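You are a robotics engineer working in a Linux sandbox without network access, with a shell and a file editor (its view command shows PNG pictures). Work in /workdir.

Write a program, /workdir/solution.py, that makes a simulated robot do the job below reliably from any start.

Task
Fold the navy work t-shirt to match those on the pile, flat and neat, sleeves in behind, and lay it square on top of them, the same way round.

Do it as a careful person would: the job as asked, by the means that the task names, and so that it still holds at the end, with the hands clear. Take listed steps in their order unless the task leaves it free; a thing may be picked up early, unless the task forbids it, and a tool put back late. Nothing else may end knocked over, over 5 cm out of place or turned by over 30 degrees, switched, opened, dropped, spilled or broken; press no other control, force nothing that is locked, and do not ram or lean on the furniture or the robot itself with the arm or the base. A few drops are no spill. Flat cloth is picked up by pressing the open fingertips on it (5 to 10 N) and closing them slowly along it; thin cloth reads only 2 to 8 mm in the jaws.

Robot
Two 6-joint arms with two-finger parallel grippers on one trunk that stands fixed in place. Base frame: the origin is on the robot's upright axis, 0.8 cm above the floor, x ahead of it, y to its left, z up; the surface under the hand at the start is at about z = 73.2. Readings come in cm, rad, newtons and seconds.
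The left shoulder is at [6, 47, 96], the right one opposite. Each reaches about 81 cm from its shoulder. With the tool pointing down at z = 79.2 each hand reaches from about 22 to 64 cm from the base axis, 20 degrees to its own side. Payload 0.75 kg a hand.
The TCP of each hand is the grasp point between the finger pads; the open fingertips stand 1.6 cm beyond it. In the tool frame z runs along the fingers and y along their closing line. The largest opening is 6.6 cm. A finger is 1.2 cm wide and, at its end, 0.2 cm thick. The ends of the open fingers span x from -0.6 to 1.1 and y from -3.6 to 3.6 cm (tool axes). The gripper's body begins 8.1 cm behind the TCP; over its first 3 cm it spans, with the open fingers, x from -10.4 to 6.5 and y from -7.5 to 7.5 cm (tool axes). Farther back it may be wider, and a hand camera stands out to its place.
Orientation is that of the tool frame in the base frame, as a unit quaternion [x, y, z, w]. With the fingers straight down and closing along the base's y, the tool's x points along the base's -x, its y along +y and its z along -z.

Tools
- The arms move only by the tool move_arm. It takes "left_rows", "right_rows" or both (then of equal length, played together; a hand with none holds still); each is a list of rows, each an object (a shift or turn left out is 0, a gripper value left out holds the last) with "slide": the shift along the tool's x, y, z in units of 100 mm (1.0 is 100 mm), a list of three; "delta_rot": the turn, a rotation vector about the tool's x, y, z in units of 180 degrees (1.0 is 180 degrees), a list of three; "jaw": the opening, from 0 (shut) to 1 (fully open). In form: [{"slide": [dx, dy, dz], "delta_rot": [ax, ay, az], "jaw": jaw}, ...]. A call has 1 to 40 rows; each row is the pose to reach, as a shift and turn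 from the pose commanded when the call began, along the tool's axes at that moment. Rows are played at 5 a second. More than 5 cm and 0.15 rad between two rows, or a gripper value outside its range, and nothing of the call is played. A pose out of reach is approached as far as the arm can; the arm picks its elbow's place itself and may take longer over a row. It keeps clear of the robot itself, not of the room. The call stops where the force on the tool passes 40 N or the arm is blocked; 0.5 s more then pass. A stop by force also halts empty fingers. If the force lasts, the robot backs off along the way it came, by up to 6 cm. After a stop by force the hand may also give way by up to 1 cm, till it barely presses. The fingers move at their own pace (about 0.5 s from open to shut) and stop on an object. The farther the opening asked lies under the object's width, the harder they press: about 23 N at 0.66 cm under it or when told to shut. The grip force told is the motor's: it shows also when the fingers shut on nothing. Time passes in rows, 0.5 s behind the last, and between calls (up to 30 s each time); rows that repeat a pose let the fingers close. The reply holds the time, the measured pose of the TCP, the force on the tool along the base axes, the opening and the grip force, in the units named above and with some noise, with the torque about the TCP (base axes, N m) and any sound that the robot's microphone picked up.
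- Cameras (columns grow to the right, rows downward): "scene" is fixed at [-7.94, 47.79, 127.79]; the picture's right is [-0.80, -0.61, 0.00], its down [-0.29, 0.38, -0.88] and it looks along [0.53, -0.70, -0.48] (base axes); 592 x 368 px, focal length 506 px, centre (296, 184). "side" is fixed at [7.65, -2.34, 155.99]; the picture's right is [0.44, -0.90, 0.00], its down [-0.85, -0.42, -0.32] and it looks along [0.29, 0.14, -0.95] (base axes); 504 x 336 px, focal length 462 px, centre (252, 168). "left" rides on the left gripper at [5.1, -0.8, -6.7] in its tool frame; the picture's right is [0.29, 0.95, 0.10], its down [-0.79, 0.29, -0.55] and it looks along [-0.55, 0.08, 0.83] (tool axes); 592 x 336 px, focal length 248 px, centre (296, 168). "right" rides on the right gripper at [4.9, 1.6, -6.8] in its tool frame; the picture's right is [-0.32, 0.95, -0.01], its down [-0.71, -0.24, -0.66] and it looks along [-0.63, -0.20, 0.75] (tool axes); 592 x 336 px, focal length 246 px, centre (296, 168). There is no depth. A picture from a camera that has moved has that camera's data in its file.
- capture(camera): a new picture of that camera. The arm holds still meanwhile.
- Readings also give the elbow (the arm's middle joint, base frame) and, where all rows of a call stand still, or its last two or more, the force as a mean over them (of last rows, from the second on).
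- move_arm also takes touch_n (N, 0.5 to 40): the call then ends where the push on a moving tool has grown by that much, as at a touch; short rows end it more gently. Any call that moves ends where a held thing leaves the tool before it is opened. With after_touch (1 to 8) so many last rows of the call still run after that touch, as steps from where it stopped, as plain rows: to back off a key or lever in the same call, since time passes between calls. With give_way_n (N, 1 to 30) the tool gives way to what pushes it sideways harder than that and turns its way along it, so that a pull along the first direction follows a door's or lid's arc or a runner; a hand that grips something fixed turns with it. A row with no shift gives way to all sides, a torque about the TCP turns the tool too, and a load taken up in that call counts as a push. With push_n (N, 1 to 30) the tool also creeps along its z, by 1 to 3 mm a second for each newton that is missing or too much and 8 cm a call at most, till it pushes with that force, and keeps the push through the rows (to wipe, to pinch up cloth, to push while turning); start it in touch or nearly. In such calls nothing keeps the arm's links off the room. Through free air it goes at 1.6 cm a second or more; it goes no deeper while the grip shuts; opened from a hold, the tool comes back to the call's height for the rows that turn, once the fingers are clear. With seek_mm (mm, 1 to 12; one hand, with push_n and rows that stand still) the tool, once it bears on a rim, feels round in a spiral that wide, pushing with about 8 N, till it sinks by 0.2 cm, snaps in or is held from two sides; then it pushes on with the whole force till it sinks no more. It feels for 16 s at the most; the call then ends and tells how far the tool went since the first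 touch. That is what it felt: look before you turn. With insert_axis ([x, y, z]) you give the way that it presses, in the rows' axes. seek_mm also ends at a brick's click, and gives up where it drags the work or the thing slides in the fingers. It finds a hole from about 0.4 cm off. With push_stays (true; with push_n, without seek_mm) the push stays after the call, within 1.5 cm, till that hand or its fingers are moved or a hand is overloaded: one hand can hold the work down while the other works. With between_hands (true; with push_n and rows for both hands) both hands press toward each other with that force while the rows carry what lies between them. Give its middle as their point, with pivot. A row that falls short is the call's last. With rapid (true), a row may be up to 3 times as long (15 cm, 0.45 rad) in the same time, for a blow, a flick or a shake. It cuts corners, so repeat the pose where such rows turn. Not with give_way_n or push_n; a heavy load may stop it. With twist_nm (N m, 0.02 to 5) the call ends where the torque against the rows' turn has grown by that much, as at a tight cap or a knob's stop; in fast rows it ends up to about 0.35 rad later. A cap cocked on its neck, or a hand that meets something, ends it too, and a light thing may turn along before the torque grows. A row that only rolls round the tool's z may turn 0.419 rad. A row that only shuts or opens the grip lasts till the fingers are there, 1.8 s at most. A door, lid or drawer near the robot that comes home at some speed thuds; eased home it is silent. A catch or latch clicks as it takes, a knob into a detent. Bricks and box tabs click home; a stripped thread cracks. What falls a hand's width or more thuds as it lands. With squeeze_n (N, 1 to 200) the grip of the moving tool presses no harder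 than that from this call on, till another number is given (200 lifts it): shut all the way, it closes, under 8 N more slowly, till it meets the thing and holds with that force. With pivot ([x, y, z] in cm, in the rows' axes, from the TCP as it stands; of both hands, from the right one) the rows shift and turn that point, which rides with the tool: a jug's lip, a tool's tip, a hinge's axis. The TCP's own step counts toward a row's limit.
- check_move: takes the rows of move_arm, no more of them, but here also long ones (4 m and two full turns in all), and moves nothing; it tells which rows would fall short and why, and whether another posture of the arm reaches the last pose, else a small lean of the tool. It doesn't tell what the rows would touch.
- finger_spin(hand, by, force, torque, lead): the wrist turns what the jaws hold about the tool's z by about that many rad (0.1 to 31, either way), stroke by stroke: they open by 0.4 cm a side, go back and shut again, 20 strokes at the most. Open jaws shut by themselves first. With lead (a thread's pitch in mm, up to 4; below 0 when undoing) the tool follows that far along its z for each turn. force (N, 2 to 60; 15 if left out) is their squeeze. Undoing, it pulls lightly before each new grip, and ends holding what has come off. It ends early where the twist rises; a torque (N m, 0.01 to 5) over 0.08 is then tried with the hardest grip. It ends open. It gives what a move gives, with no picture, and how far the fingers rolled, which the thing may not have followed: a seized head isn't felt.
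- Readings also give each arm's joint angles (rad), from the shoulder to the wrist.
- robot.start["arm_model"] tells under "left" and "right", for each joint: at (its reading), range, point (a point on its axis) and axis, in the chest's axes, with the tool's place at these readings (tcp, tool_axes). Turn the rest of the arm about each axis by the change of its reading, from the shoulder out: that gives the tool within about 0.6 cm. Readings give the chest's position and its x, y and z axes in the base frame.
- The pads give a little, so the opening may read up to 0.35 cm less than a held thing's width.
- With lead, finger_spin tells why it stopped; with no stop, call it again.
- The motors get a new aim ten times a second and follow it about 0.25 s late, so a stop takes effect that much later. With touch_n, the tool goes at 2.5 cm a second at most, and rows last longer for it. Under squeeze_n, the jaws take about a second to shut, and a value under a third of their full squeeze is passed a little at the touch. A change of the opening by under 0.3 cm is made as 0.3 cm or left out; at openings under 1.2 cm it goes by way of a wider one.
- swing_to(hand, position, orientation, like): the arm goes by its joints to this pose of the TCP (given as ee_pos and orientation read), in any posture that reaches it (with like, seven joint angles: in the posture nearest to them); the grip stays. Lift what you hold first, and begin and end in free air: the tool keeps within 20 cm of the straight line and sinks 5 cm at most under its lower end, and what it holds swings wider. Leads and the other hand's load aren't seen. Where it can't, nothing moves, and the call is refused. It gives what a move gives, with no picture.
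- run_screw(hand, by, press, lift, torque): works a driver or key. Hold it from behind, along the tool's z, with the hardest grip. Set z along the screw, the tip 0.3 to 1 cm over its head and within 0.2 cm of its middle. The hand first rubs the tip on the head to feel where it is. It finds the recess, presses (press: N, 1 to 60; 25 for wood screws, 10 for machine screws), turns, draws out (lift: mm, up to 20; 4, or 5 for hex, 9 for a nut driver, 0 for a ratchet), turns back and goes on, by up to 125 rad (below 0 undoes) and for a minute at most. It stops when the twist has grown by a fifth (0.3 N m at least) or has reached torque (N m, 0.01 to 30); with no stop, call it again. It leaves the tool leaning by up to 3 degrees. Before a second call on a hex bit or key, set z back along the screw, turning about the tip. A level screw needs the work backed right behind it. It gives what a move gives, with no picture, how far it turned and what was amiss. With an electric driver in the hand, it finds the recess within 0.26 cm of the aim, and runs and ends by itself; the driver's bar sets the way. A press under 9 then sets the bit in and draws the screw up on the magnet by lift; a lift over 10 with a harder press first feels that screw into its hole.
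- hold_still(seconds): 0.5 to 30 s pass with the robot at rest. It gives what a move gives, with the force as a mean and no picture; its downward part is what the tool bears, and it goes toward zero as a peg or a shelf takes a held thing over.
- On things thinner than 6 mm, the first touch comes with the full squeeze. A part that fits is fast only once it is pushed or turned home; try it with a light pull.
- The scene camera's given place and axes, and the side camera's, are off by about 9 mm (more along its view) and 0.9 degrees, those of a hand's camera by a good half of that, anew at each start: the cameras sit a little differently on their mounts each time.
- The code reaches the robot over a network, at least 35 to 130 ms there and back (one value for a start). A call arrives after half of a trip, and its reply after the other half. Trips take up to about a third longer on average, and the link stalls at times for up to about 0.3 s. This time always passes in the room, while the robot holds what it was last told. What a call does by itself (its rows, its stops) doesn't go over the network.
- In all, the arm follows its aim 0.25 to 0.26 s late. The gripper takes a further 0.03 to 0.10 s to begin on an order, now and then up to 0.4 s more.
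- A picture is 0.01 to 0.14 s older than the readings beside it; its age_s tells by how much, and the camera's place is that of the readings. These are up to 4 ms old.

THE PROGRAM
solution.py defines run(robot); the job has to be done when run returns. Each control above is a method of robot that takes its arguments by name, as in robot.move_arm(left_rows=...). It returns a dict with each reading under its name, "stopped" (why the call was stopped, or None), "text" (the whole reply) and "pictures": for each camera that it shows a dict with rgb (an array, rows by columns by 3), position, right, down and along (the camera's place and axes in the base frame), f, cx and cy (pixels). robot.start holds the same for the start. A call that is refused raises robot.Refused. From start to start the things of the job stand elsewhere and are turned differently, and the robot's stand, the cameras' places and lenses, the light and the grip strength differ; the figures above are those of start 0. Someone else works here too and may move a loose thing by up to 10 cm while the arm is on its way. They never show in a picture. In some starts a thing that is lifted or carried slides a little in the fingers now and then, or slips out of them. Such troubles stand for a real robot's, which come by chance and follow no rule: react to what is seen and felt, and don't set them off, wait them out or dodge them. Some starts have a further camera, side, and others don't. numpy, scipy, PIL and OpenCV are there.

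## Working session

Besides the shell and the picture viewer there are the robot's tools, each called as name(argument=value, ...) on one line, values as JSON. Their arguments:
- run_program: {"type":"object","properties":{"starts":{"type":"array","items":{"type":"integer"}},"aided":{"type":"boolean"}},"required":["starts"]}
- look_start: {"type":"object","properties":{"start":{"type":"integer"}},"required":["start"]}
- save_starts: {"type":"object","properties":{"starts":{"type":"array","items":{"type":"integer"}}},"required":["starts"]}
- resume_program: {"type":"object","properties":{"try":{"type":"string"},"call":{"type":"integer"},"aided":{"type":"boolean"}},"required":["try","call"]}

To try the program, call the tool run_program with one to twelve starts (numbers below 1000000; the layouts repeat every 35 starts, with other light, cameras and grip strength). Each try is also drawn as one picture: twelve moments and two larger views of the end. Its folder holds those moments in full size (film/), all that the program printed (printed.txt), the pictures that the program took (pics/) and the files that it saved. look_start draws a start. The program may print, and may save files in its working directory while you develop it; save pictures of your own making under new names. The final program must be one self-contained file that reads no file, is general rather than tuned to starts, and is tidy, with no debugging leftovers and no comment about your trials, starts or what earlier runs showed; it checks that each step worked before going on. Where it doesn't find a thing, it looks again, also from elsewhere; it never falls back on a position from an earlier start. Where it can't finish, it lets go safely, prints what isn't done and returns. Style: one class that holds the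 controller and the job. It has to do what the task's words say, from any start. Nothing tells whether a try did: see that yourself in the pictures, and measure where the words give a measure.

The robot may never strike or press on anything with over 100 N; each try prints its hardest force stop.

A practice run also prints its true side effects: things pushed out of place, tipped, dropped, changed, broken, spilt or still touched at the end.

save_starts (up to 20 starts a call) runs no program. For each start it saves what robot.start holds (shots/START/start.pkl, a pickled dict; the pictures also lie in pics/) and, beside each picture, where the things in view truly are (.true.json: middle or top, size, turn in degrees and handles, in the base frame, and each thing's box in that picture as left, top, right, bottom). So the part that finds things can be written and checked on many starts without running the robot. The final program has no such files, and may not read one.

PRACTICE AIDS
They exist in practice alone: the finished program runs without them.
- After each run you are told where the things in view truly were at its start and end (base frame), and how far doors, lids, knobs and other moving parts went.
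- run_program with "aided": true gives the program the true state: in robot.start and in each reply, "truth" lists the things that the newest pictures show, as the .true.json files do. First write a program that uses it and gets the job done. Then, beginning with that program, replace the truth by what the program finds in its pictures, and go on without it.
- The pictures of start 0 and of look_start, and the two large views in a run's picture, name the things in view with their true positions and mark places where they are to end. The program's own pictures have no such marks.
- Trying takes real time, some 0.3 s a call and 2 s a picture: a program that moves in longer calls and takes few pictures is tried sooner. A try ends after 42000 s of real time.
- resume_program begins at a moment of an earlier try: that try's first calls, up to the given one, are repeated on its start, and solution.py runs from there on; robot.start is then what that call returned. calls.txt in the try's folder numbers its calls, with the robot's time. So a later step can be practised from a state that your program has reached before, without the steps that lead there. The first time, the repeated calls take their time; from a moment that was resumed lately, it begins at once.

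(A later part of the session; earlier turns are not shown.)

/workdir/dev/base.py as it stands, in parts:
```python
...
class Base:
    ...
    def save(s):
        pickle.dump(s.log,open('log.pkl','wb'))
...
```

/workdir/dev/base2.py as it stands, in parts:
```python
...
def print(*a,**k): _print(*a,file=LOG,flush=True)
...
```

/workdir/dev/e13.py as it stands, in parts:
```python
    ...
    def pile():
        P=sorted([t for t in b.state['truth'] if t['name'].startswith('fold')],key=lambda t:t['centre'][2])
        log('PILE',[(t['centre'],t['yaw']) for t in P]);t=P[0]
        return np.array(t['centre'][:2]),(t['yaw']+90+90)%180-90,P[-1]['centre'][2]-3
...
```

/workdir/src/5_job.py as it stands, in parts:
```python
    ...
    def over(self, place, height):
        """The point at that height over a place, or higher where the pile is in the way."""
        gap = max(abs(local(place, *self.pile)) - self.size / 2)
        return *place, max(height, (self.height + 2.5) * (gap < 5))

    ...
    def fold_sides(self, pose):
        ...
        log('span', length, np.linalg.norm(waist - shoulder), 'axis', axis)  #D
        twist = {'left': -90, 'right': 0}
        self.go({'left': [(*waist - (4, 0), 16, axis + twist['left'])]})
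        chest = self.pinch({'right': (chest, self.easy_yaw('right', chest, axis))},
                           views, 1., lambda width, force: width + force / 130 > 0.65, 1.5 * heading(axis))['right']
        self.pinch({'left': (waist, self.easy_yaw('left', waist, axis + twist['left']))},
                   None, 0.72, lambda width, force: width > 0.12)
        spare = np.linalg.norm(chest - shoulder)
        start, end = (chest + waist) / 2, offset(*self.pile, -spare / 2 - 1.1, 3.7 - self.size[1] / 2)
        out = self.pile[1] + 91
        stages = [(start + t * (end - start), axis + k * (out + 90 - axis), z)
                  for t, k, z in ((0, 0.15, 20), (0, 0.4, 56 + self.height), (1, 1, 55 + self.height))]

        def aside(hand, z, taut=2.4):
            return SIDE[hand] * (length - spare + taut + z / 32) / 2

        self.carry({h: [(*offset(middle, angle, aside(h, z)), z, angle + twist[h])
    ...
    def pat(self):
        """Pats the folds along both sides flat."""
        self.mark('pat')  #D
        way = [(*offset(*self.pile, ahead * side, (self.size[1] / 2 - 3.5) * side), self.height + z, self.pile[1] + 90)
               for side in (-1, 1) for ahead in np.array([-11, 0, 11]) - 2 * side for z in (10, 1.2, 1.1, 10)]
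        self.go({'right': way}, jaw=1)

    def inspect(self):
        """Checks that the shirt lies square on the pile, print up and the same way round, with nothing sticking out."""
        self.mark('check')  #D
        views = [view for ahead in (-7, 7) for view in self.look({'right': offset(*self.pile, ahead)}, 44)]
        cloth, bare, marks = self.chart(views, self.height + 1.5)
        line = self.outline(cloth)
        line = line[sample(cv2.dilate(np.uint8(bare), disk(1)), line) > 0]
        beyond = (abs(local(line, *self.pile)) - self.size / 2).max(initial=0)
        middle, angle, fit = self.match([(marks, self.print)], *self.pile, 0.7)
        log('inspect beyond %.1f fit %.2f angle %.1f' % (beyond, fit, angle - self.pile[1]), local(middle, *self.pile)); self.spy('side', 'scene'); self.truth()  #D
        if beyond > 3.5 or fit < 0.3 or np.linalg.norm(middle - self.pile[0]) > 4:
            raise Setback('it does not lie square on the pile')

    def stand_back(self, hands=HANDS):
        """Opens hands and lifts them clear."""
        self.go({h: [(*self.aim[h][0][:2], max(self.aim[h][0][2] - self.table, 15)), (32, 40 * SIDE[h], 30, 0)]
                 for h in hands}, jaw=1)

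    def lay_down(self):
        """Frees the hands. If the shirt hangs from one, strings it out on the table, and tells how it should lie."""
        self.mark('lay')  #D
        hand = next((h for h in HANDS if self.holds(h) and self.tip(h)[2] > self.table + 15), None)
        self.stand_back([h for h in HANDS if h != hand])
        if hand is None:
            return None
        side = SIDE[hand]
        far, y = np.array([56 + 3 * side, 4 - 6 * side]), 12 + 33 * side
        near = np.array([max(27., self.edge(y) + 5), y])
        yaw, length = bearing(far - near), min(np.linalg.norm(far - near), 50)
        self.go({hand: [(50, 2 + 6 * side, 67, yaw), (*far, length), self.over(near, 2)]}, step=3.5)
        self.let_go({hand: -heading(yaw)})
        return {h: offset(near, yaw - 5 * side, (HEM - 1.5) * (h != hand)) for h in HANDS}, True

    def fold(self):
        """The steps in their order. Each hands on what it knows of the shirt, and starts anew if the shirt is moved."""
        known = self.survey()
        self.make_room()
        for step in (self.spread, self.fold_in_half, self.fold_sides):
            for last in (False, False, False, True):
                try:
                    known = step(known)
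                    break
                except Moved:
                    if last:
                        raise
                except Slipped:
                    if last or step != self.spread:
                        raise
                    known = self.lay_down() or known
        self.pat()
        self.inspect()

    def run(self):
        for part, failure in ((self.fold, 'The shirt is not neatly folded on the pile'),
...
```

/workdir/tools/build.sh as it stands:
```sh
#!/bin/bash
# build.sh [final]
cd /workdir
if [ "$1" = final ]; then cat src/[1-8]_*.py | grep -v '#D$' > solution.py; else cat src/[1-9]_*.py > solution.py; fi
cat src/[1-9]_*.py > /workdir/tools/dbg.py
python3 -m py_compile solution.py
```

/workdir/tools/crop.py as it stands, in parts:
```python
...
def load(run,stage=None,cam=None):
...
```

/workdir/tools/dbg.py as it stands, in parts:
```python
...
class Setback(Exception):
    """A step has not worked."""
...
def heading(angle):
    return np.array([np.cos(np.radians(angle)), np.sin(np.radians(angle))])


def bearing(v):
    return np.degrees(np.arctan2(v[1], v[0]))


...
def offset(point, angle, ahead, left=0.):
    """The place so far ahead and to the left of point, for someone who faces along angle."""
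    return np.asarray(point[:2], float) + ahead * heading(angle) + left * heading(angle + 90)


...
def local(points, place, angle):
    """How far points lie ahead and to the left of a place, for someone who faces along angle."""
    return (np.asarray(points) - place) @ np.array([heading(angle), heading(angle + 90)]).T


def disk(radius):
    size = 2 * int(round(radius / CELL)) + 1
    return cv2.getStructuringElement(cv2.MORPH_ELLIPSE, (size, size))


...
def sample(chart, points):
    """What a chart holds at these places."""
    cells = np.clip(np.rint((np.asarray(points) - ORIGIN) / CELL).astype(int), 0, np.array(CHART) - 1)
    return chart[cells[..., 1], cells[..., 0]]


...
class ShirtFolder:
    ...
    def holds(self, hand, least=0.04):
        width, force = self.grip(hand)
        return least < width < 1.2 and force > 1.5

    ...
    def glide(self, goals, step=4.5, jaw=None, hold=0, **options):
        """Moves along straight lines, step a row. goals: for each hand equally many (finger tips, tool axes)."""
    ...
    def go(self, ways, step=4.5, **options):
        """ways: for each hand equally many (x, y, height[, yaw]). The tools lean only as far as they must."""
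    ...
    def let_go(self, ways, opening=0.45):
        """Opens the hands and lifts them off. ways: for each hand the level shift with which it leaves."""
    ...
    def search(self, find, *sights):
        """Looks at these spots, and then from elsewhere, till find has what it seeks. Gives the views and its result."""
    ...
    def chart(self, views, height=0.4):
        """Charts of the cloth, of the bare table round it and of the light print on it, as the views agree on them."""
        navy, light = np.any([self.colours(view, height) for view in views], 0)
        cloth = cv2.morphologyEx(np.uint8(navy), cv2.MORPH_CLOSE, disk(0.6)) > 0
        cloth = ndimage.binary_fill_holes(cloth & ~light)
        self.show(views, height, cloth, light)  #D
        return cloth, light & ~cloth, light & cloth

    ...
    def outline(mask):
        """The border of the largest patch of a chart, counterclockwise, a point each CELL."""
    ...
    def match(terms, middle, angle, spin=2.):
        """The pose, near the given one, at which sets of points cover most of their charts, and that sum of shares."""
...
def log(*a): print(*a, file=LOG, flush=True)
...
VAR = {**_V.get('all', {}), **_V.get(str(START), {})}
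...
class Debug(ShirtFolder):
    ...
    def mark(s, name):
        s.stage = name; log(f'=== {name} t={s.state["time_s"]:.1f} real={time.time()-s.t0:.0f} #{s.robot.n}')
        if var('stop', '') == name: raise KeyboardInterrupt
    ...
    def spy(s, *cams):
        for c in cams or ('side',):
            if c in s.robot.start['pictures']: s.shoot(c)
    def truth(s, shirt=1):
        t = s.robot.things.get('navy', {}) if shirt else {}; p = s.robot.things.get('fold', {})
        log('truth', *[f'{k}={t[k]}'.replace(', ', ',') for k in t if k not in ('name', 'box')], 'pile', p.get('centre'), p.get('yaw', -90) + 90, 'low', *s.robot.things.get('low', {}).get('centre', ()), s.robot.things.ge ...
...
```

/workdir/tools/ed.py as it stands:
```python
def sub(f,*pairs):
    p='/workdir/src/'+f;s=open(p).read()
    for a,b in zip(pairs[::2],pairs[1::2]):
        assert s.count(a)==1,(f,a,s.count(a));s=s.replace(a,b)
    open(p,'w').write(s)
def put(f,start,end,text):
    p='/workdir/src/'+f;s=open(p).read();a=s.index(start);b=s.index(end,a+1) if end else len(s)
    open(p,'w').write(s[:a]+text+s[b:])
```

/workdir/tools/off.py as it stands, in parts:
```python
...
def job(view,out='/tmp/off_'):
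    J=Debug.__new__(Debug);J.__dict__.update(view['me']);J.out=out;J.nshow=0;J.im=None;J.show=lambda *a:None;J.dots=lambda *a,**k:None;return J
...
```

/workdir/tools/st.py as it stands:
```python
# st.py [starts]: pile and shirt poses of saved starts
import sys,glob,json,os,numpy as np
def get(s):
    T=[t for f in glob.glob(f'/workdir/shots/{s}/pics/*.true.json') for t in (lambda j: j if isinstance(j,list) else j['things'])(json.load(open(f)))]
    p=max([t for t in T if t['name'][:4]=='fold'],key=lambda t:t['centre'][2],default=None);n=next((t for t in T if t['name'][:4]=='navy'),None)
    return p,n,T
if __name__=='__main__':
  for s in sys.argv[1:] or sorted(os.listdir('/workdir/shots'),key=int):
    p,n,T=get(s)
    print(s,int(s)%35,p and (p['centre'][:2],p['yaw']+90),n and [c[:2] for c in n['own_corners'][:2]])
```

```bash
cd /workdir && cat tools/off.py; cat > tools/side.py <<'EOF'
# side.py RUNS: left/right side positions along the pile from the check views (believed pile frame) against truth
import sys,glob,re
sys.path.insert(0,'/workdir/tools')
from off import *
R=[]
for r in sys.argv[1:]:
  for d in sorted(glob.glob(f'/workdir/runs/{r}_start*'),key=lambda d:int(d.split('start')[1])):
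    A=load(d.split('/')[-1],'check',['right'])
    for i in range(0,len(A)-1,2):
        V=A[i:i+2];J=job(V[0]);T=V[-1]['things']
        cloth,bare,marks=J.chart(V,J.height+1.5);line=J.outline(cloth);line=line[sample(cv2.dilate(np.uint8(bare),disk(1.0)),line)>0];x,y=local(line,*J.pile).T
        med=lambda m:np.median(x[m]) if m.sum()>2 else np.nan
        o=[med((abs(y*s-c)<w)&(x*e>8)) for s in(1,-1) for e,c,w in((1,10,1.5),(-1,8.5,3))]
        m,a,f=J.match([(marks,J.print)],*J.pile,0.7);o+=[*local(m,*J.pile),a-J.pile[1]]
        if 'navy' in T:
            p=T['fold'];c=local(np.array(T['navy']['corners'])[:,:2],p['centre'][:2],p['yaw']+90);c=c[np.argsort(bearing(c.T)%360)];o+=[c[0,0],c[1,0],c[3,0],c[2,0]]
        R.append(o);print(d.split('start')[1].rjust(4),' '.join('%5.1f'%v for v in o))
print('      shL   botL  shR   botR  px    py    pa  | true topL botL topR botR')
R=np.array(R)
for n,x in(('med',np.nanmedian(R,0)),('std',np.nanstd(R,0))):print('%4s'%n,' '.join('%5.1f'%v for v in x))
np.save('/tmp/side.npy',R)
EOF
tools/build.sh; python3 tools/side.py 046 049 052
```

```text
import sys,glob,pickle,numpy as np,cv2
sys.path.insert(0,'/workdir/tools')
import dbg;from dbg import *
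from crop import load
def job(view,out='/tmp/off_'):
    J=Debug.__new__(Debug);J.__dict__.update(view['me']);J.out=out;J.nshow=0;J.im=None;J.show=lambda *a:None;J.dots=lambda *a,**k:None;return J
def draw(J): del J.show,J.dots
 280  16.1 -17.2  15.8 -16.6   0.4   1.3   2.6  15.1 -17.6  14.5 -15.7
 282  15.7 -19.4  16.1 -17.3   0.1   1.5   0.8  14.0 -19.9  13.7 -17.9
 283  18.8 -16.7  17.6 -16.8   3.3   0.7   0.0  19.0 -16.0  17.0 -14.7
 284  16.8 -18.0  16.5 -17.3   1.1   1.2   0.1  15.0 -19.0  15.2 -17.2
 285  15.9 -19.3  16.2 -18.2   0.5   0.4  -0.1  14.0 -20.3  14.9 -18.2
 286  15.7 -19.0  16.6 -17.7   2.2   0.3   0.2  14.5 -19.6  15.2 -17.6
 287  17.2 -16.7  17.0 -17.2   3.2   0.3  -5.4  18.2 -15.2  15.5 -15.1
 288  18.0 -16.0  16.9 -16.5   1.4   1.2  -0.3  16.2 -15.2  17.0 -13.7
 289  16.4 -15.8  15.3 -16.4   0.2   1.4  -2.5  15.5 -16.6  12.4 -16.1
 290  16.3 -19.0  16.5 -18.1   0.2   0.2  -1.4  14.6 -19.1  16.1 -17.7
 291  19.3 -15.7  17.6 -16.5   2.6   0.0  -3.1  18.1 -16.0  15.8 -15.5
 281  16.2 -17.9  17.6 -17.5   0.5   0.4  -0.0  13.7 -18.4  15.5 -17.3
 289  15.1 -18.2  15.5 -16.7  -0.0   0.2   3.6  14.1 -19.3  13.8 -17.4
 293  18.5 -16.5  18.1 -16.8   1.9  -0.4  -7.9  16.6 -16.0  19.9 -17.2
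 295  16.3 -17.6  17.2 -17.3   1.6  -0.3  -0.7  14.4 -18.0  16.7 -16.0
 296  17.6 -17.4  17.3 -17.5   2.1   0.2   4.8  16.4 -16.7  16.3 -15.2
 297  19.5 -16.2  18.6 -16.9   2.6  -1.1  -3.1  19.0 -15.5  16.5 -17.7
 298  19.5 -16.1  18.4 -16.6   3.9  -0.2  -7.9  18.7 -15.1  15.4 -14.8
 300  17.1 -18.7  17.0 -17.9   1.5   1.1  -0.6  17.1 -16.4  18.7 -17.4
 301  17.8 -16.8  17.3 -17.1   1.6   1.4   0.5  15.5 -18.2  16.4 -15.8
 302  17.4 -17.0  16.9 -16.9   2.2  -0.9   0.0  16.1 -17.8  16.5 -15.6
 303  17.7 -16.7  18.0 -17.2   1.8   2.5  -3.4  16.8 -16.8  15.6 -16.9
 305  18.0 -18.1  17.6 -17.0   2.5  -0.2  -2.2  16.0 -18.7  16.9 -16.6
 307  17.9 -16.9  16.7 -17.3   0.9   1.5  -3.6  17.0 -17.3  14.5 -17.1
 309  15.4 -19.3  14.5 -17.1   0.2   1.3  -3.4  15.1 -19.3  14.0 -17.3
 310  18.3 -16.3  16.0 -16.8  -0.6   0.9  -1.3  19.4 -13.5  15.2 -16.8
 312  19.5 -16.0  18.1 -17.5   3.8   2.5  -5.7  19.2 -15.9  16.1 -17.1
 313  14.4 -20.3  16.3 -17.4  -0.3   0.1   4.8  11.5 -21.3  16.0 -16.8
 314  18.1 -17.5  16.8 -16.7   2.1   0.1   0.0  16.6 -17.2  15.2 -16.2
 315  17.3 -16.8  16.5 -17.3   1.5   1.3  -0.8  16.2 -17.6  16.1 -16.6
 317  15.8 -18.1  15.8 -17.1   0.4   1.8   0.3  14.8 -18.8  15.3 -17.0
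 318  18.7 -18.4  17.6 -17.3   2.3   1.7  -4.2  17.7 -18.1  16.5 -15.6
      shL   botL  shR   botR  px    py    pa  | true topL botL topR botR
 med  17.3 -17.3  16.9 -17.1   1.5   0.6  -0.6  16.2 -17.6  15.7 -16.8
 std   1.4   1.2   0.9   0.5   1.2   0.9   3.0   1.9   1.7   1.4   1.1
```

```bash
cd /workdir && ls runs/055_start313; cat runs/055_start313/log.txt | cut -c1-150; cat runs/055_start313/printed.txt | tail -5
```

```text
calls.txt
film
film.png
log.txt
pics
printed.txt
solution.py
v
[ 1 t=193.3 #1] | l [33.6 30.2 29.3] e=[-0.4 0.2 -0.7] ln=0 F=[-2 1 -1] w=3.0/0
[ 2 t=194.7 #2] | r [ 34.2 -30.1 29.2] e=[ 0.2 -0.1 -0.8] ln=0 F=[4 2 1] w=3.0/0
[ 21 t=198.1 #3] | r [ 65.3 -17.3 5.2] e=[-0. 0.2 1. ] ln=20 F=[-9 -4 16] w=4.62/0
[ 96 t=201.0 #4] | r [ 65.5 -16.7 5. ] e=[0.2 0.8 0.8] ln=20 F=[ 0 1 11] w=0.22/17
[ 162 t=203.0 #5] | r [ 66.6 -17.7 4.9] e=[-0.9 1.9 -0.3] ln=24 F=[-1 3 8] w=0.22/16
[ 234 t=206.3 #6] | r [ 67.7 -20.3 10.2] e=[-0.6 -0.1 -3. ] ln=28 F=[11 4 0] w=2.92/0
=== check t=206.3 real=234 #6
[ 236 t=208.9 #7] | r [ 39. -25.2 34.4] e=[ 0.3 -0.1 -1.6] ln=5 F=[ 1 0 -2] w=6.59/0
=== pat t=208.9 real=237 #8
[ 334 t=217.8 #9] | r [46.2 -4.7 10.7] e=[-16.7 13.9 -2.8] ln=16 F=[ 0 0 -2] w=6.59/0
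[ 381 t=221.9 #10] | r [ 62.3 -19.1 10.3] e=[-0.7 -0.5 -3.2] ln=16 F=[ 2 1 -2] w=6.59/0
=== check t=221.9 real=381 #10
[ 388 t=224.3 #11] | r [ 39. -25.2 34.6] e=[ 0.3 -0.1 -1.4] ln=5 F=[1 1 0] w=6.59/0
12.0 14.9 -19.8 13.3 -17.0 -13.3 16.1 -12.9 neck 15.3 1.4 hem 7.8 3.5 11.7 -2.2 top 4.8 pile 50.0 -20.7 -43.0
12.0 15.0 -19.8 13.4 -16.8 -13.4 16.0 -13.8 neck 15.4 1.4 hem 7.8 3.5 11.7 -2.3 top 4.5 pile 50.0 -20.7 -43.0
```

```bash
cd /workdir && cat > /tmp/e.py <<'EOF'
import sys; sys.path.insert(0,'/workdir/tools')
from ed import *
put('5_job.py','    def inspect(self):','    def stand_back(','''    def inspect(self):
        """Checks that the shirt lies on the pile, print up and the same way round.

        Tells where along the pile its left side begins and ends, and how far it stands out at the most.
        """
        def measure(views):
            cloth, bare, marks = self.chart(views, self.height + 1.5)
            line = self.outline(cloth)
            line = local(line[sample(cv2.dilate(np.uint8(bare), disk(1)), line) > 0], *self.pile)
            ahead, left = line.T
            ends = ahead[(abs(left - 8.5) < 3) & (ahead < -8)], ahead[(abs(left - 10) < 1.5) & (ahead > 8)]
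            middle, angle, fit = self.match([(marks, self.print)], *self.pile, 0.7)
            if min(map(len, ends)) < 3 or fit < 0.3 or np.linalg.norm(middle - self.pile[0]) > 5.5:
                raise Setback('it does not lie on the pile as the others do')
            log('inspect beyond %.1f ends %.1f %.1f fit %.2f angle %.1f' % ((abs(line) - self.size / 2).max(), *map(np.median, ends), fit, angle - self.pile[1]), local(middle, *self.pile)); self.spy('side', 'scene'); self.truth()  #D
            return [np.median(end) for end in ends], (abs(line) - self.size / 2).max()

        self.mark('check')  #D
        return self.search(measure, *({'right': offset(*self.pile, ahead)} for ahead in (-7, 7)))[1]

    def tug(self, ahead, shift):
        """Pinches the shirt's left side that far along the pile, and draws it along by shift."""
        self.mark('tug')  #D
        spot = offset(*self.pile, ahead, self.size[1] / 2 - 1.2)
        way = np.sign(shift) * heading(self.pile[1])
        goal = spot + (abs(shift) + 1) * way
        log('TUG %.1f %.1f' % (ahead, shift))  #D
        self.go({'right': [(*spot, self.height + 10, self.pile[1] + 90), (*spot, self.height + 0.7)]}, jaw=0.7)
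        self.glide({'right': [self.aim['right']] * 2}, jaw=0, squeeze_n=18)
        if self.holds('right'):
            self.go({'right': [(*spot, self.height + 4), (*goal, self.height + 4), (*goal, self.height + 3)]}, step=2.5)
        self.let_go({'right': 0.5 * way})

    def square_up(self):
        """Pats the shirt flat, and sets it right while it lies askew on the pile."""
        for last in (False, False, True):
            self.pat()
            (bottom, top), beyond = self.inspect()
            miss = (bottom + top) / 2
            if abs(miss) < 1.3 or last:
                if not (abs(miss) > 0.5 and VAR.pop('eager', 0)): break  #D
            self.tug(top - 4.4 if miss < 0 else bottom + 3.8, -miss)
        if beyond > 3:
            raise Setback('it stands out beyond the pile')

''')
sub('5_job.py','''        self.pat()
        self.inspect()

    def run''','''        self.square_up()

    def run''',
'-spare / 2 - 1.1, 3.7 -','-spare / 2 - 1.2, 4 -',
'''12 + 33 * side''','''10.5 + 31.5 * side''',
'''[(50, 2 + 6 * side, 67, yaw), (*far, length), self.over(near, 2)]''','''[(50, 2 + 6 * side, 67, yaw), (*far - (3, -3 * side), 61), (*far, length), self.over(near, 2)]''')
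EOF
python3 /tmp/e.py && echo '{"all": {"eager": 1}}' > src/var.json && tools/build.sh && python3 tools/st.py $(seq 319 349) 304 316 | cut -c1-120; cat tools/mk.sh
```

```text
319 4 ([50.1, -48.0], 8.0) [[29.6, -10.0], [36.2, 19.0]]
320 5 ([47.2, -46.2], -7.0) [[22.6, -9.8], [26.7, 19.6]]
321 6 ([49.3, -40.7], 13.0) [[29.5, -11.0], [32.6, 18.5]]
322 7 ([44.0, -50.1], 4.0) [[19.8, -14.7], [22.4, 14.9]]
323 8 ([51.4, -47.4], 9.0) [[26.3, -18.4], [31.5, 10.8]]
324 9 ([52.0, -32.7], 8.0) [[34.5, -5.5], [22.4, 21.6]]
325 10 ([43.2, -44.3], -4.0) [[20.6, -8.1], [29.1, 20.3]]
326 11 None [[40.1, -7.8], [36.1, 21.6]]
327 12 ([51.3, -41.2], 25.0) [[37.0, -11.6], [28.3, 16.7]]
328 13 ([58.7, -34.9], -5.0) [[35.7, -5.3], [34.6, 24.4]]
329 14 ([11.1, -59.0], -41.0) [[19.4, -17.1], [46.0, -4.0]]
330 15 ([52.2, -41.1], -3.0) [[30.9, -12.8], [29.1, 16.8]]
331 16 ([40.6, -34.7], 5.0) [[31.0, -9.8], [24.8, 19.3]]
332 17 ([53.8, -30.8], 3.0) [[34.6, 6.3], [32.1, 35.9]]
333 18 None [[26.6, -7.8], [26.7, 21.9]]
334 19 ([69.3, -16.8], 31.0) [[33.6, -0.6], [17.0, 24.0]]
335 20 ([55.5, -36.8], -15.0) [[35.4, -10.5], [32.9, 19.0]]
336 21 ([50.0, -52.7], -6.0) [[23.5, -23.9], [20.9, 5.7]]
337 22 ([47.2, -30.8], -4.0) [[32.9, -1.6], [23.5, 26.5]]
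338 23 ([46.6, -46.5], -18.0) [[29.7, -19.9], [31.4, 9.7]]
339 24 None [[32.1, -4.3], [39.3, 24.5]]
340 25 ([48.1, -34.4], 9.0) [[30.7, -6.5], [25.1, 22.6]]
341 26 ([41.8, -41.3], 1.0) [[27.3, -13.3], [21.4, 15.8]]
342 27 None [[34.8, -10.5], [33.6, 19.2]]
343 28 ([43.0, -41.8], 20.0) [[23.7, -16.6], [21.9, 13.0]]
344 29 ([46.9, -39.2], 7.0) [[30.6, -10.1], [25.5, 19.1]]
345 30 ([46.8, -39.6], -12.0) [[33.7, -12.7], [30.8, 16.9]]
346 31 None [[30.4, -9.2], [23.1, 19.5]]
347 32 ([56.4, -49.3], 15.0) [[26.6, -19.3], [25.7, 10.3]]
348 33 ([48.7, -32.6], 11.0) [[24.2, 4.7], [25.4, 34.3]]
349 34 ([54.8, -33.8], 1.0) [[28.3, 7.0], [30.5, 36.6]]
304 24 None [[32.1, -4.3], [39.3, 24.5]]
316 1 None [[31.0, -6.8], [34.6, 22.6]]
#!/bin/bash
cd /workdir; for s in "$@"; do echo $s; done | xargs -P2 -I{} sh -c 'python3 tools/mock.py {} > /tmp/m{}.txt 2>&1'; for s in "$@"; do echo -n "# $s "; awk '{k=$1 $2 $3; if(!(k in seen)) print; seen[k]=1}' /tmp/m$s.txt | cut -c1-${W:-330} | tail -6; done
```

```bash
cd /workdir && cat > /tmp/e.py <<'EOF'
import sys; sys.path.insert(0,'/workdir/tools')
from ed import *
sub('5_job.py','''            if abs(miss) < 1.3 or last:
                if not (abs(miss) > 0.5 and VAR.pop('eager', 0)): break  #D
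''','''            if abs(miss) > 0.5 and VAR.pop('eager', 0): self.tug(top - 4.4 if miss < 0 else bottom + 3.8, -miss); continue  #D
            if abs(miss) < 1.3 or last:
                break
''')
EOF
python3 /tmp/e.py && tools/build.sh
```

```text
(no output)
```

run_program(starts=[319,320,321,322,323,324,325,326,327,328,330,331], aided=true)

```text
start 319: the program ran to its end; ended at 242 s after 156 calls; force stops 0; side effects: none; picture: runs/057_start319/film.png
truly, at the start (base frame, cm): navy work t-shirt middle [46.4, 0.4, 76.5], its own corners (two of the hem, then the upper outer ends) [[29.6, -10.0, 74.9], [36.2, 19.0, 75.2], [59.7, 20.6, 75.2], [43.2, -18.4, 77.2]], the middle of its top edge [60.1, 0.1, 75.6], 32% lying open; folded work t-shirt middle [50.1, -48.0, 77.7], turned -82.0 degrees; folded work t-shirt middle [50.5, -48.5, 75.7], turned -84.0 degrees
truly, at the end (base frame, cm): navy work t-shirt middle [50.9, -49.1, 79.9], its own corners (two of the hem, then the upper outer ends) [[62.6, -44.1, 79.1], [63.7, -52.9, 79.0], [60.3, -45.4, 79.5], [57.5, -53.7, 79.1]], the middle of its top edge [69.8, -47.0, 77.5], 29% lying open; folded work t-shirt middle [50.6, -49.1, 77.7], turned -84.0 degrees; folded work t-shirt middle [51.6, -49.3, 75.7], turned -86.0 degrees
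The pile is not back in its place: a move ended early (right hand out of reach, approached as far as the arm can).
The hands are not clear: a move ended early (right hand out of reach, approached as far as the arm can).

start 320: the program ran to its end; ended at 235 s after 152 calls; force stops 0; side effects: none; picture: runs/057_start320/film.png
truly, at the start (base frame, cm): navy work t-shirt middle [38.4, 1.9, 74.9], its own corners (two of the hem, then the upper outer ends) [[22.6, -9.8, 73.3], [26.7, 19.6, 73.6], [50.0, 23.3, 73.6], [36.9, -17.1, 75.6]], the middle of its top edge [52.1, 2.8, 74.0], 31% lying open; folded work t-shirt middle [47.2, -46.2, 76.1], turned -97.0 degrees; folded work t-shirt middle [47.5, -47.0, 74.1], turned -99.0 degrees
truly, at the end (base frame, cm): navy work t-shirt middle [46.3, -47.9, 78.2], its own corners (two of the hem, then the upper outer ends) [[58.9, -44.3, 77.6], [58.2, -52.3, 77.2], [54.7, -45.9, 78.6], [51.6, -54.9, 77.2]], the middle of its top edge [64.8, -50.3, 77.3], 29% lying open; folded work t-shirt middle [46.6, -47.9, 76.1], turned -99.0 degrees; folded work t-shirt middle [47.8, -48.9, 74.1], turned -100.0 degrees

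start 321: the program ran to its end; ended at 274 s after 175 calls; force stops 0; side effects: none; picture: runs/057_start321/film.png
truly, at the start (base frame, cm): navy work t-shirt middle [44.9, 1.3, 74.9], its own corners (two of the hem, then the upper outer ends) [[29.5, -11.0, 73.4], [32.6, 18.5, 73.6], [55.7, 23.0, 73.7], [44.0, -17.7, 75.6]], the middle of its top edge [58.5, 2.6, 74.0], 32% lying open; folded work t-shirt middle [49.3, -40.7, 76.1], turned -77.0 degrees; folded work t-shirt middle [49.7, -41.0, 74.1], turned -80.0 degrees
truly, at the end (base frame, cm): navy work t-shirt middle [47.3, -39.0, 78.3], its own corners (two of the hem, then the upper outer ends) [[57.8, -36.3, 77.7], [60.8, -40.2, 77.3], [54.9, -35.2, 79.1], [55.6, -44.1, 77.2]], the middle of its top edge [63.9, -33.8, 77.3], 28% lying open; folded work t-shirt middle [48.4, -39.1, 76.1], turned -77.0 degrees; folded work t-shirt middle [48.6, -39.2, 74.1], turned -79.0 degrees

start 322: the program ran to its end; ended at 265 s after 167 calls; force stops 0; side effects: none; picture: runs/057_start322/film.png
truly, at the start (base frame, cm): navy work t-shirt middle [35.0, -2.2, 76.6], its own corners (two of the hem, then the upper outer ends) [[19.8, -14.7, 75.1], [22.4, 14.9, 75.4], [45.5, 19.7, 75.4], [34.4, -21.2, 77.4]], the middle of its top edge [48.6, -0.6, 75.8], 32% lying open; folded work t-shirt middle [44.0, -50.1, 77.9], turned -86.0 degrees
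truly, at the end (base frame, cm): navy work t-shirt middle [41.8, -52.1, 79.9], its own corners (two of the hem, then the upper outer ends) [[53.6, -47.1, 79.1], [54.7, -55.2, 79.2], [50.4, -50.6, 79.6], [48.8, -56.9, 78.9]], the middle of its top edge [60.1, -52.1, 79.0], 29% lying open; folded work t-shirt middle [42.4, -51.4, 77.9], turned -91.0 degrees; folded work t-shirt middle [43.0, -51.6, 75.8], turned -93.0 degrees; punch comb middle [57.1, 57.8, 78.5], turned -97.0 degrees

start 323: the program ran to its end; ended at 259 s after 162 calls; force stops 0; side effects: none; picture: runs/057_start323/film.png
truly, at the start (base frame, cm): navy work t-shirt middle [42.5, -7.3, 76.5], its own corners (two of the hem, then the upper outer ends) [[26.3, -18.4, 74.9], [31.5, 10.8, 75.2], [54.9, 13.5, 75.2], [40.2, -26.3, 77.2]], the middle of its top edge [56.2, -7.0, 75.6], 32% lying open; folded work t-shirt middle [51.4, -47.4, 77.7], turned -81.0 degrees; folded work t-shirt middle [51.7, -47.9, 75.7], turned -84.0 degrees
truly, at the end (base frame, cm): navy work t-shirt middle [51.3, -49.4, 79.9], its own corners (two of the hem, then the upper outer ends) [[65.3, -43.2, 78.8], [66.2, -51.5, 78.8], [57.8, -45.9, 79.9], [60.2, -53.9, 79.1]], the middle of its top edge [68.0, -45.4, 78.9], 27% lying open; folded work t-shirt middle [51.9, -49.2, 77.7], turned -82.0 degrees; folded work t-shirt middle [52.9, -49.8, 75.7], turned -84.0 degrees

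start 324: the program ran to its end; ended at 291 s after 178 calls; force stops 0; side effects: none; picture: runs/057_start324/film.png
truly, at the start (base frame, cm): navy work t-shirt middle [41.7, 12.8, 75.9], its own corners (two of the hem, then the upper outer ends) [[34.5, -5.5, 74.3], [22.4, 21.6, 74.6], [40.2, 37.0, 74.6], [50.4, -4.1, 76.6]], the middle of its top edge [52.8, 20.8, 75.0], 32% lying open; folded work t-shirt middle [52.0, -32.7, 77.1], turned -82.0 degrees; folded work t-shirt middle [52.5, -33.0, 75.1], turned -84.0 degrees
truly, at the end (base frame, cm): navy work t-shirt middle [51.2, -33.7, 79.2], its own corners (two of the hem, then the upper outer ends) [[61.5, -30.7, 78.2], [67.3, -39.1, 78.2], [59.5, -32.2, 79.8], [58.0, -38.5, 78.4]], the middle of its top edge [68.5, -30.4, 78.2], 28% lying open; folded work t-shirt middle [52.2, -34.2, 77.1], turned -80.0 degrees; folded work t-shirt middle [52.6, -34.5, 75.1], turned -82.0 degrees

start 325: the program ran to its end; ended at 278 s after 175 calls; force stops 0; side effects: none; picture: runs/057_start325/film.png
truly, at the start (base frame, cm): navy work t-shirt middle [38.0, 1.0, 76.2], its own corners (two of the hem, then the upper outer ends) [[20.6, -8.1, 74.6], [29.1, 20.3, 74.9], [52.7, 20.4, 74.9], [33.6, -17.5, 76.9]], the middle of its top edge [51.6, -0.2, 75.3], 31% lying open; folded work t-shirt middle [43.2, -44.3, 77.4], turned -94.0 degrees; folded work t-shirt middle [43.7, -45.5, 75.3], turned -96.0 degrees
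truly, at the end (base frame, cm): navy work t-shirt middle [40.3, -42.4, 79.7], its own corners (two of the hem, then the upper outer ends) [[43.0, -40.0, 80.1], [50.5, -44.3, 79.7], [48.8, -42.3, 80.2], [48.0, -49.5, 78.4]], the middle of its top edge [59.5, -43.6, 78.5], 28% lying open; folded work t-shirt middle [42.2, -43.2, 77.4], turned -92.0 degrees; folded work t-shirt middle [42.7, -44.3, 75.3], turned -94.0 degrees

start 326: the program ran to its end; ended at 281 s after 176 calls; force stops 0; side effects: none; picture: runs/057_start326/film.png
truly, at the start (base frame, cm): navy work t-shirt middle [52.1, 7.8, 76.7], its own corners (two of the hem, then the upper outer ends) [[40.1, -7.8, 75.1], [36.1, 21.6, 75.4], [57.6, 31.5, 75.4], [55.8, -10.9, 77.4]], the middle of its top edge [65.1, 12.3, 75.8], 32% lying open
truly, at the end (base frame, cm): navy work t-shirt middle [60.1, -37.4, 80.0], its own corners (two of the hem, then the upper outer ends) [[70.1, -34.8, 79.5], [72.5, -42.8, 80.2], [69.1, -34.3, 80.2], [68.3, -43.3, 79.0]], the middle of its top edge [77.9, -36.8, 79.0], 29% lying open; folded work t-shirt middle [61.0, -38.2, 77.9], turned -91.0 degrees; folded work t-shirt middle [62.0, -38.8, 75.8], turned -91.0 degrees

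start 327: the program ran to its end; ended at 263 s after 171 calls; force stops 0; side effects: none; picture: runs/057_start327/film.png
truly, at the start (base frame, cm): navy work t-shirt middle [46.3, 5.7, 75.5], its own corners (two of the hem, then the upper outer ends) [[37.0, -11.6, 73.9], [28.3, 16.7, 74.2], [47.8, 29.9, 74.2], [53.0, -12.2, 76.2]], the middle of its top edge [58.4, 12.3, 74.6], 32% lying open; folded work t-shirt middle [51.3, -41.2, 76.7], turned -65.0 degrees; folded work t-shirt middle [51.8, -42.2, 74.7], turned -68.0 degrees
truly, at the end (base frame, cm): navy work t-shirt middle [47.4, -42.0, 78.9], its own corners (two of the hem, then the upper outer ends) [[56.9, -38.2, 78.5], [61.2, -41.1, 78.9], [51.0, -35.7, 78.5], [56.7, -43.2, 78.2]], the middle of its top edge [64.1, -34.8, 77.9], 29% lying open; folded work t-shirt middle [48.1, -41.6, 76.7], turned -63.0 degrees; folded work t-shirt middle [48.5, -43.0, 74.7], turned -65.0 degrees

start 328: the program ran to its end; ended at 229 s after 158 calls; force stops 0; side effects: none; picture: runs/057_start328/film.png
truly, at the start (base frame, cm): navy work t-shirt middle [49.2, 9.1, 76.5], its own corners (two of the hem, then the upper outer ends) [[35.7, -5.3, 75.0], [34.6, 24.4, 75.2], [56.9, 32.1, 75.2], [51.0, -9.9, 77.2]], the middle of its top edge [62.5, 12.3, 75.6], 32% lying open; folded work t-shirt middle [58.7, -34.9, 77.7], turned -95.0 degrees
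truly, at the end (base frame, cm): navy work t-shirt middle [57.7, -35.4, 79.9], its own corners (two of the hem, then the upper outer ends) [[68.6, -33.3, 79.3], [68.2, -39.3, 79.3], [65.9, -34.7, 79.9], [64.3, -41.6, 78.8]], the middle of its top edge [76.7, -37.8, 78.9], 30% lying open; folded work t-shirt middle [59.2, -35.8, 77.7], turned -98.0 degrees; folded work t-shirt middle [60.2, -36.6, 75.7], turned -99.0 degrees

start 330: the program ran to its end; ended at 229 s after 152 calls; force stops 0; side effects: none; picture: runs/057_start330/film.png
truly, at the start (base frame, cm): navy work t-shirt middle [44.0, 1.8, 75.3], its own corners (two of the hem, then the upper outer ends) [[30.9, -12.8, 73.8], [29.1, 16.8, 74.0], [51.2, 25.0, 74.0], [46.3, -17.1, 76.0]], the middle of its top edge [57.3, 5.4, 74.4], 32% lying open; folded work t-shirt middle [52.2, -41.1, 76.5], turned -93.0 degrees; folded work t-shirt middle [52.7, -42.3, 74.5], turned -95.0 degrees
truly, at the end (base frame, cm): navy work t-shirt middle [50.0, -43.0, 78.6], its own corners (two of the hem, then the upper outer ends) [[62.3, -37.2, 78.1], [61.0, -46.5, 77.7], [58.2, -41.8, 78.8], [57.8, -49.1, 77.6]], the middle of its top edge [68.6, -44.3, 77.7], 30% lying open; folded work t-shirt middle [51.2, -42.8, 76.5], turned -94.0 degrees; folded work t-shirt middle [52.4, -44.3, 74.5], turned -95.0 degrees

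start 331: the program ran to its end; ended at 273 s after 182 calls; force stops 0; side effects: none; picture: runs/057_start331/film.png
truly, at the start (base frame, cm): navy work t-shirt middle [41.8, 6.7, 76.1], its own corners (two of the hem, then the upper outer ends) [[31.0, -9.8, 74.5], [24.8, 19.3, 74.8], [45.4, 30.7, 74.8], [46.9, -11.7, 76.8]], the middle of its top edge [54.3, 12.2, 75.2], 32% lying open; folded work t-shirt middle [40.6, -34.7, 77.3], turned -85.0 degrees; folded work t-shirt middle [41.1, -34.8, 75.3], turned -87.0 degrees
truly, at the end (base frame, cm): navy work t-shirt middle [35.1, -34.0, 79.5], its own corners (two of the hem, then the upper outer ends) [[41.6, -32.3, 80.3], [46.7, -34.9, 79.2], [43.0, -31.4, 80.9], [42.8, -39.6, 78.4]], the middle of its top edge [53.6, -31.0, 78.4], 29% lying open; folded work t-shirt middle [37.3, -34.1, 77.3], turned -81.0 degrees; folded work t-shirt middle [37.7, -34.0, 75.3], turned -83.0 degrees
```

```bash
cd /workdir && cp -r src old/src_057; for s in 319 320 321 322 323 324 325 326 327 328 330 331; do echo -n "#$s "; grep -h '^TUG\|^inspect' runs/057_start$s/log.txt | sed 's/inspect beyond/b/; s/ fit.*//; s/ends//' | tr '\n' ';'; echo; done; python3 tools/side.py 057; tail -22 runs/057_start319/log.txt | cut -c1-170
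```

```text
#319 b 1.1  -18.1 18.2;
#320 b 1.4  -17.0 17.8;
#321 b 1.1  -18.1 17.1;TUG 12.7 0.5;b 1.7  -16.4 16.7;
#322 b 0.9  -18.0 16.5;TUG 12.1 0.8;b 0.5  -17.1 16.8;
#323 b 0.8  -16.3 18.3;TUG -12.5 -1.0;b 1.4  -17.6 16.7;
#324 b 1.9  -19.4 15.2;TUG 10.8 2.1;b 1.8  -19.3 15.6;TUG 11.2 1.8;b 2.7  -16.3 17.2;
#325 b 0.8  -18.4 16.9;TUG 12.5 0.8;b 2.1  -16.5 17.5;
#326 b 1.4  -18.3 19.5;TUG -14.5 -0.6;b 1.9  -18.6 18.6;
#327 b 1.7  -17.9 18.4;
#328 b 1.4  -18.1 17.9;
#330 b 1.1  -17.5 17.3;
#331 b 1.4  -19.0 17.3;TUG 12.9 0.9;b 2.0  -17.3 17.1;
 319  18.2 -18.1  17.1 -17.2   2.5   1.3  -1.2  18.4 -15.9  15.1 -17.2
 320  17.8 -17.0  16.9 -17.1   2.1   2.0  -4.1  16.4 -17.3  15.9 -16.3
 321  17.1 -18.1  15.3 -17.4   0.7   2.6  -0.2  15.5 -19.3  14.8 -18.0
 321  16.7 -16.4  15.6 -17.1   2.1   3.1  -5.8  16.7 -17.0  14.8 -17.5
 322  16.5 -18.0  16.9 -17.3   1.8   1.6   0.6  15.6 -17.4  16.4 -16.5
 322  16.8 -17.1  17.1 -17.2   2.1   1.3  -2.5  16.1 -16.6  16.5 -16.2
 323  18.3 -16.3  16.2 -17.0   1.5   1.1  -5.3  16.9 -15.2  15.0 -16.3
 323  16.7 -17.6  15.8 -17.1   0.1   1.5   2.8  14.6 -17.0  15.2 -16.7
 324  15.2 -19.4  15.7 -16.7  -0.0   1.3   5.3  13.5 -19.9  14.4 -16.6
 324  15.6 -19.3  15.6 -16.7   0.1   1.5   5.3  13.6 -19.9  14.5 -16.6
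 324  17.2 -16.3  16.1 -16.7   2.0   2.3  -2.0  15.2 -16.6  14.6 -16.4
 325  16.9 -18.4  16.7 -17.8   1.5   1.9  -0.0  16.1 -17.5  15.3 -18.2
 325  17.5 -16.5  17.0 -17.8   2.6   2.4  -7.9  16.9 -15.2  15.6 -18.1
 326  19.5 -18.3  16.7 -17.1   2.6   1.6  -4.8  18.1 -17.1  15.7 -17.3
 326  18.6 -18.6  16.3 -17.6   1.7   2.3  -0.8  16.2 -18.6  15.9 -17.6
 327  18.4 -17.9  16.8 -17.5   2.6   1.8  -3.6  17.9 -18.6  14.5 -18.0
 328  17.9 -18.1  16.5 -17.7   1.3   1.2  -5.9  15.9 -18.0  14.9 -17.5
 330  17.3 -17.5  16.7 -18.2   1.3   1.0  -3.1  15.8 -17.2  15.2 -17.8
 331  17.3 -19.0  15.9 -17.9   1.6   2.8  -0.7  16.4 -17.5  14.0 -17.0
 331  17.1 -17.3  16.2 -17.9   2.7   2.9  -4.8  17.0 -15.4  14.3 -16.9
      shL   botL  shR   botR  px    py    pa  | true topL botL topR botR
 med  17.2 -18.0  16.4 -17.3   1.7   1.7  -2.3  16.1 -17.3  15.0 -17.1
 std   1.0   0.9   0.5   0.4   0.8   0.6   3.5   1.3   1.4   0.7   0.7
=== return t=206.9 real=2677 #136
stroke (array([ 46.15, -22.3 ]), np.float64(-51.349999999999994)) (array([ 52.4 , -33.25]), np.float64(-21.94472198486328)) [ 35.03  -7.89 -51.35  35.64 -26.16 -21.94]
[ 2681 t=210.8 #137] | r [31.5 -4.1 0.9] e=[-0.4 -0.1 -0.8] ln=0 F=[0 1 1] w=6.59/0
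[ 2786 t=214.6 #138] | r [ 35.5 -26.2 0.8] e=[-0.6 0.2 -0.9] ln=0 F=[ 2 3 -2] w=6.6/0
[ 2818 t=216.4 #139] | r [ 30.6 -24.8 16.8] e=[-0.4 -0.6 -1.2] ln=0 F=[ 0 0 -2] w=6.59/0
[ 2820 t=218.4 #140] | r [ 37.8 -35.1 35.3] e=[-0.2 0. -0.7] ln=10 F=[-4 -2 -2] w=6.59/0
pile [ 53.85 -33.4 ] -20.7 fit 0.90
truth pile [52.7, -33.7, 77.7] -22.0 low 53.3 -34.4 75.7 -24.0
stroke (array([ 53.85, -33.4 ]), np.float64(-20.74472198486328)) (array([ 50.65, -48.2 ]), np.float64(7.4605560302734375)) [  54.83  -18.78 -110.74   44.6   -34.85  -82.5
[ 2825 t=224.9 #142] | r [ 56.1 -14.6 0.7] e=[-0.5 -0.5 -1. ] ln=4 F=[-2 -2 0] w=6.59/0
[ 2905 t=228.7 #143] | r [ 44.1 -34.9 0.5] e=[-0.6 0.4 -1.2] ln=0 F=[ 3 2 -1] w=6.59/0
[ 2929 t=230.5 #144] | r [ 43.6 -30. 16.3] e=[-0.4 -0.1 -1.7] ln=0 F=[ 0 -1 -1] w=6.59/0
[ 2931 t=233.3 #145] | r [ 39.4 -50.3 35.4] e=[-0.1 0.3 -0.6] ln=15 F=[-3 1 -3] w=6.59/0
pile [ 54.35 -49.  ] 4.3 fit 0.83
truth pile [50.6, -49.1, 77.7] 6.0 low 51.6 -49.3 75.7 4.0
stroke (array([ 54.35, -49.  ]), np.float64(4.260556030273437)) (array([ 50.5, -50.6]), np.float64(4.900556030273437)) [ 73.96 -40.47 184.26  70.02 -41.85 184.9 ]
  !! strain right [ 78.95 -40.1   76.46] 0.7801822449508862
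[ 2936 t=240.2 #147] | r [ 78.1 -40.7 16.8] e=[-0.9 -0.6 15.1] ln=42 F=[-5 -2 1] w=6.59/0
TROUBLE a move ended early (right hand out of reach, approached as far as the arm can)
[ 2938 t=241.4 #151] | l [32. 40.2 29.4] e=[-0. 0.2 -0.6] ln=0 F=[ 2 -1 1] w=6.58/0 | r [ 78. -40.6 16.5] e=[ 46. -0.6 -13.5] ln=0 F=[-7 0 -1] w=6.59/0
TROUBLE a move ended early (right hand out of reach, approached as far as the arm can)
truth centre=[50.9,-49.1,79.9] corners=[[67.8,-62.3,80.8],[67.2,-32.8,79.3],[33.3,-38.5,79.9],[35.2,-63.2,81.0]] top_z=82.3 own_corners=[[62.6,-44.1,79.1],[63.7,-52.9,79.
```

```bash
cd /workdir && python3 tools/tru.py 057; python3 tools/edges.py 057; python3 tools/pk.py 5 057_321:check:right:0 057_321:check:right:2 057_323:check:right:0 057_323:check:right:2 057_319:check:right:0  057_324:check:right:0 057_324:check:right:4 057_325:check:right:0 057_325:check:right:2 057_320:check:right:0 057_326:check:right:0 057_326:check:right:2 057_331:check:right:0 057_331:check:right:2 057_327:check:right:0
```

```text
 319  18.2  14.5 -16.1  12.4 -16.8 -12.4  15.7 -14.9  19.3   0.1   0.3  -0.0   4.6  12.5   3.7  12.6  -5.1
 320  16.5  14.8 -17.2  12.8 -16.2 -13.7  16.2 -13.0  18.4   0.5  -0.3  -0.0   4.5  11.6   5.5  12.1  -2.5
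 321  16.6  13.2 -17.2  13.3 -17.5 -11.2  14.7 -13.7  16.3   1.7  -1.0   0.3   4.7   9.8   0.6  11.8  -3.9
 322  16.1  13.6 -17.0  12.1 -16.1 -14.4  16.8 -14.7  17.7  -0.4  -0.6  -0.7   4.2  11.1   4.5  12.4  -3.6
 323  14.9  15.6 -16.7  10.2 -16.6 -13.1  15.4 -13.0  16.5   1.5  -0.6  -0.1   4.6  14.1   4.1  13.8  -4.3
 324  14.9  14.9 -17.4  14.2 -16.5 -11.8  14.6 -14.8  16.7   0.9  -0.9   0.7   4.5   9.8   1.8  14.0  -7.4
 325  16.7  13.3 -15.8  14.4 -18.2 -11.3  15.5 -13.9  17.3   0.2  -1.9   0.7   5.0   0.7   3.2   8.3  -0.8
 326  16.3  16.2 -18.4  12.0 -17.1 -12.3  16.1 -11.6  16.9   1.7  -0.9   0.8   4.6   9.0   3.6  11.6  -4.4
 327  17.5  13.6 -18.9  10.9 -17.8 -12.9  14.7 -13.5  17.3  -1.2  -0.8  -0.0   4.5   9.4  -1.0  11.9  -5.5
 328  15.9  14.7 -18.0  12.7 -17.2 -13.4  15.4 -13.7  17.6   0.5  -1.5   0.2   4.6   9.0   3.8   9.4  -2.2
 330  15.9  14.5 -17.2  13.1 -17.5 -13.7  15.2 -14.9  17.5  -0.3  -1.2  -0.3   4.4  10.7   6.4  10.0  -3.0
 331  16.5  12.7 -16.2  14.3 -16.8 -13.2  14.6 -13.3  16.6   0.5  -2.2   0.4   4.9   4.5   1.1   9.2  -2.3
      topL        botL        botR        topR        neck        centre      top   hemR        hemL
 med  16.4  14.5 -17.2  12.7 -16.9 -13.0  15.4 -13.7  17.3   0.5  -0.9   0.1   4.6   9.8   3.6  11.9  -3.7
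 std   0.9   1.0   0.9   1.2   0.6   1.0   0.7   0.9   0.8   0.8   0.6   0.4   0.2   3.4   2.0   1.7   1.7
      left(col mid fold)  right(col mid fold) bottom(l r) tips(l r) print x y a | believed pile - true
 319  15.1  15.2  14.7 -13.7 -13.6   nan -17.1 -16.8  20.2  18.8   3.2   2.5  -4.1   0.7   1.2  -2.3 eager:1
 320  14.2  14.1  14.0 -14.0 -13.9 -14.2 -17.7 -17.2  18.6  18.2   1.7   1.6  -2.0  -0.4  -0.5   2.1 eager:1
 321  12.6  13.0  13.8 -14.9 -14.7 -14.3 -17.2 -18.1  16.9  17.0   1.1   1.8  -7.0  -1.0  -1.2  -0.2 eager:1
 322  13.6  13.7  13.4 -14.5 -14.1 -13.6 -16.7 -17.1  18.8  18.2   2.4   1.2  -2.8   0.2  -0.3  -1.1 eager:1
 323  15.8  14.4  13.1 -13.6   nan   nan -18.1 -17.5  16.9  17.2  -0.4   2.1   1.3  -0.7   0.7   1.0 eager:1
 324  15.1  15.2  15.8 -13.8 -13.7 -13.4 -16.8 -17.0  18.1  18.2   1.7   1.9  -1.9  -0.4  -0.3   0.5 eager:1
 325  13.4  14.2  15.3 -14.1 -13.9 -13.7 -17.2 -18.4  18.2  18.3   2.1   2.0  -7.2  -0.6  -0.3   0.1 eager:1
 326  15.9  15.1  13.8 -13.7 -13.9   nan -19.1 -18.3  18.1  17.4   0.8   2.5   0.9  -0.9   0.4   0.9 eager:1
 327  13.5  13.2  12.9 -15.1 -14.6 -14.1 -17.1 -17.4  19.8  18.5   3.0   0.6  -6.0   0.4  -1.2  -2.0 eager:1
 328  15.0  14.9  15.1 -13.7 -13.5   nan -18.4 -17.8  19.3  18.6   1.4   1.4  -4.4  -0.2   0.1   0.7 eager:1
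 330  14.7  14.0  14.0 -14.0 -14.3 -14.2 -18.5 -18.8  17.6  17.4   0.3   0.7  -1.6  -1.0  -0.3   1.5 eager:1
 331  12.6  13.5  14.8 -15.2 -14.8 -14.2 -17.3 -18.7  18.5  17.8   2.5   1.7  -7.5  -0.4  -1.0  -2.1 eager:1
mean  14.5  14.2  14.0 -14.0 -13.9 -14.1 -17.3 -17.7  18.4  18.2   1.7   1.7  -3.5  -0.4  -0.3   0.3
 std   1.1   0.7   0.9   0.6   0.4   0.3   0.7   0.6   1.0   0.6   1.0   0.6   2.9   0.5   0.7   1.4
```

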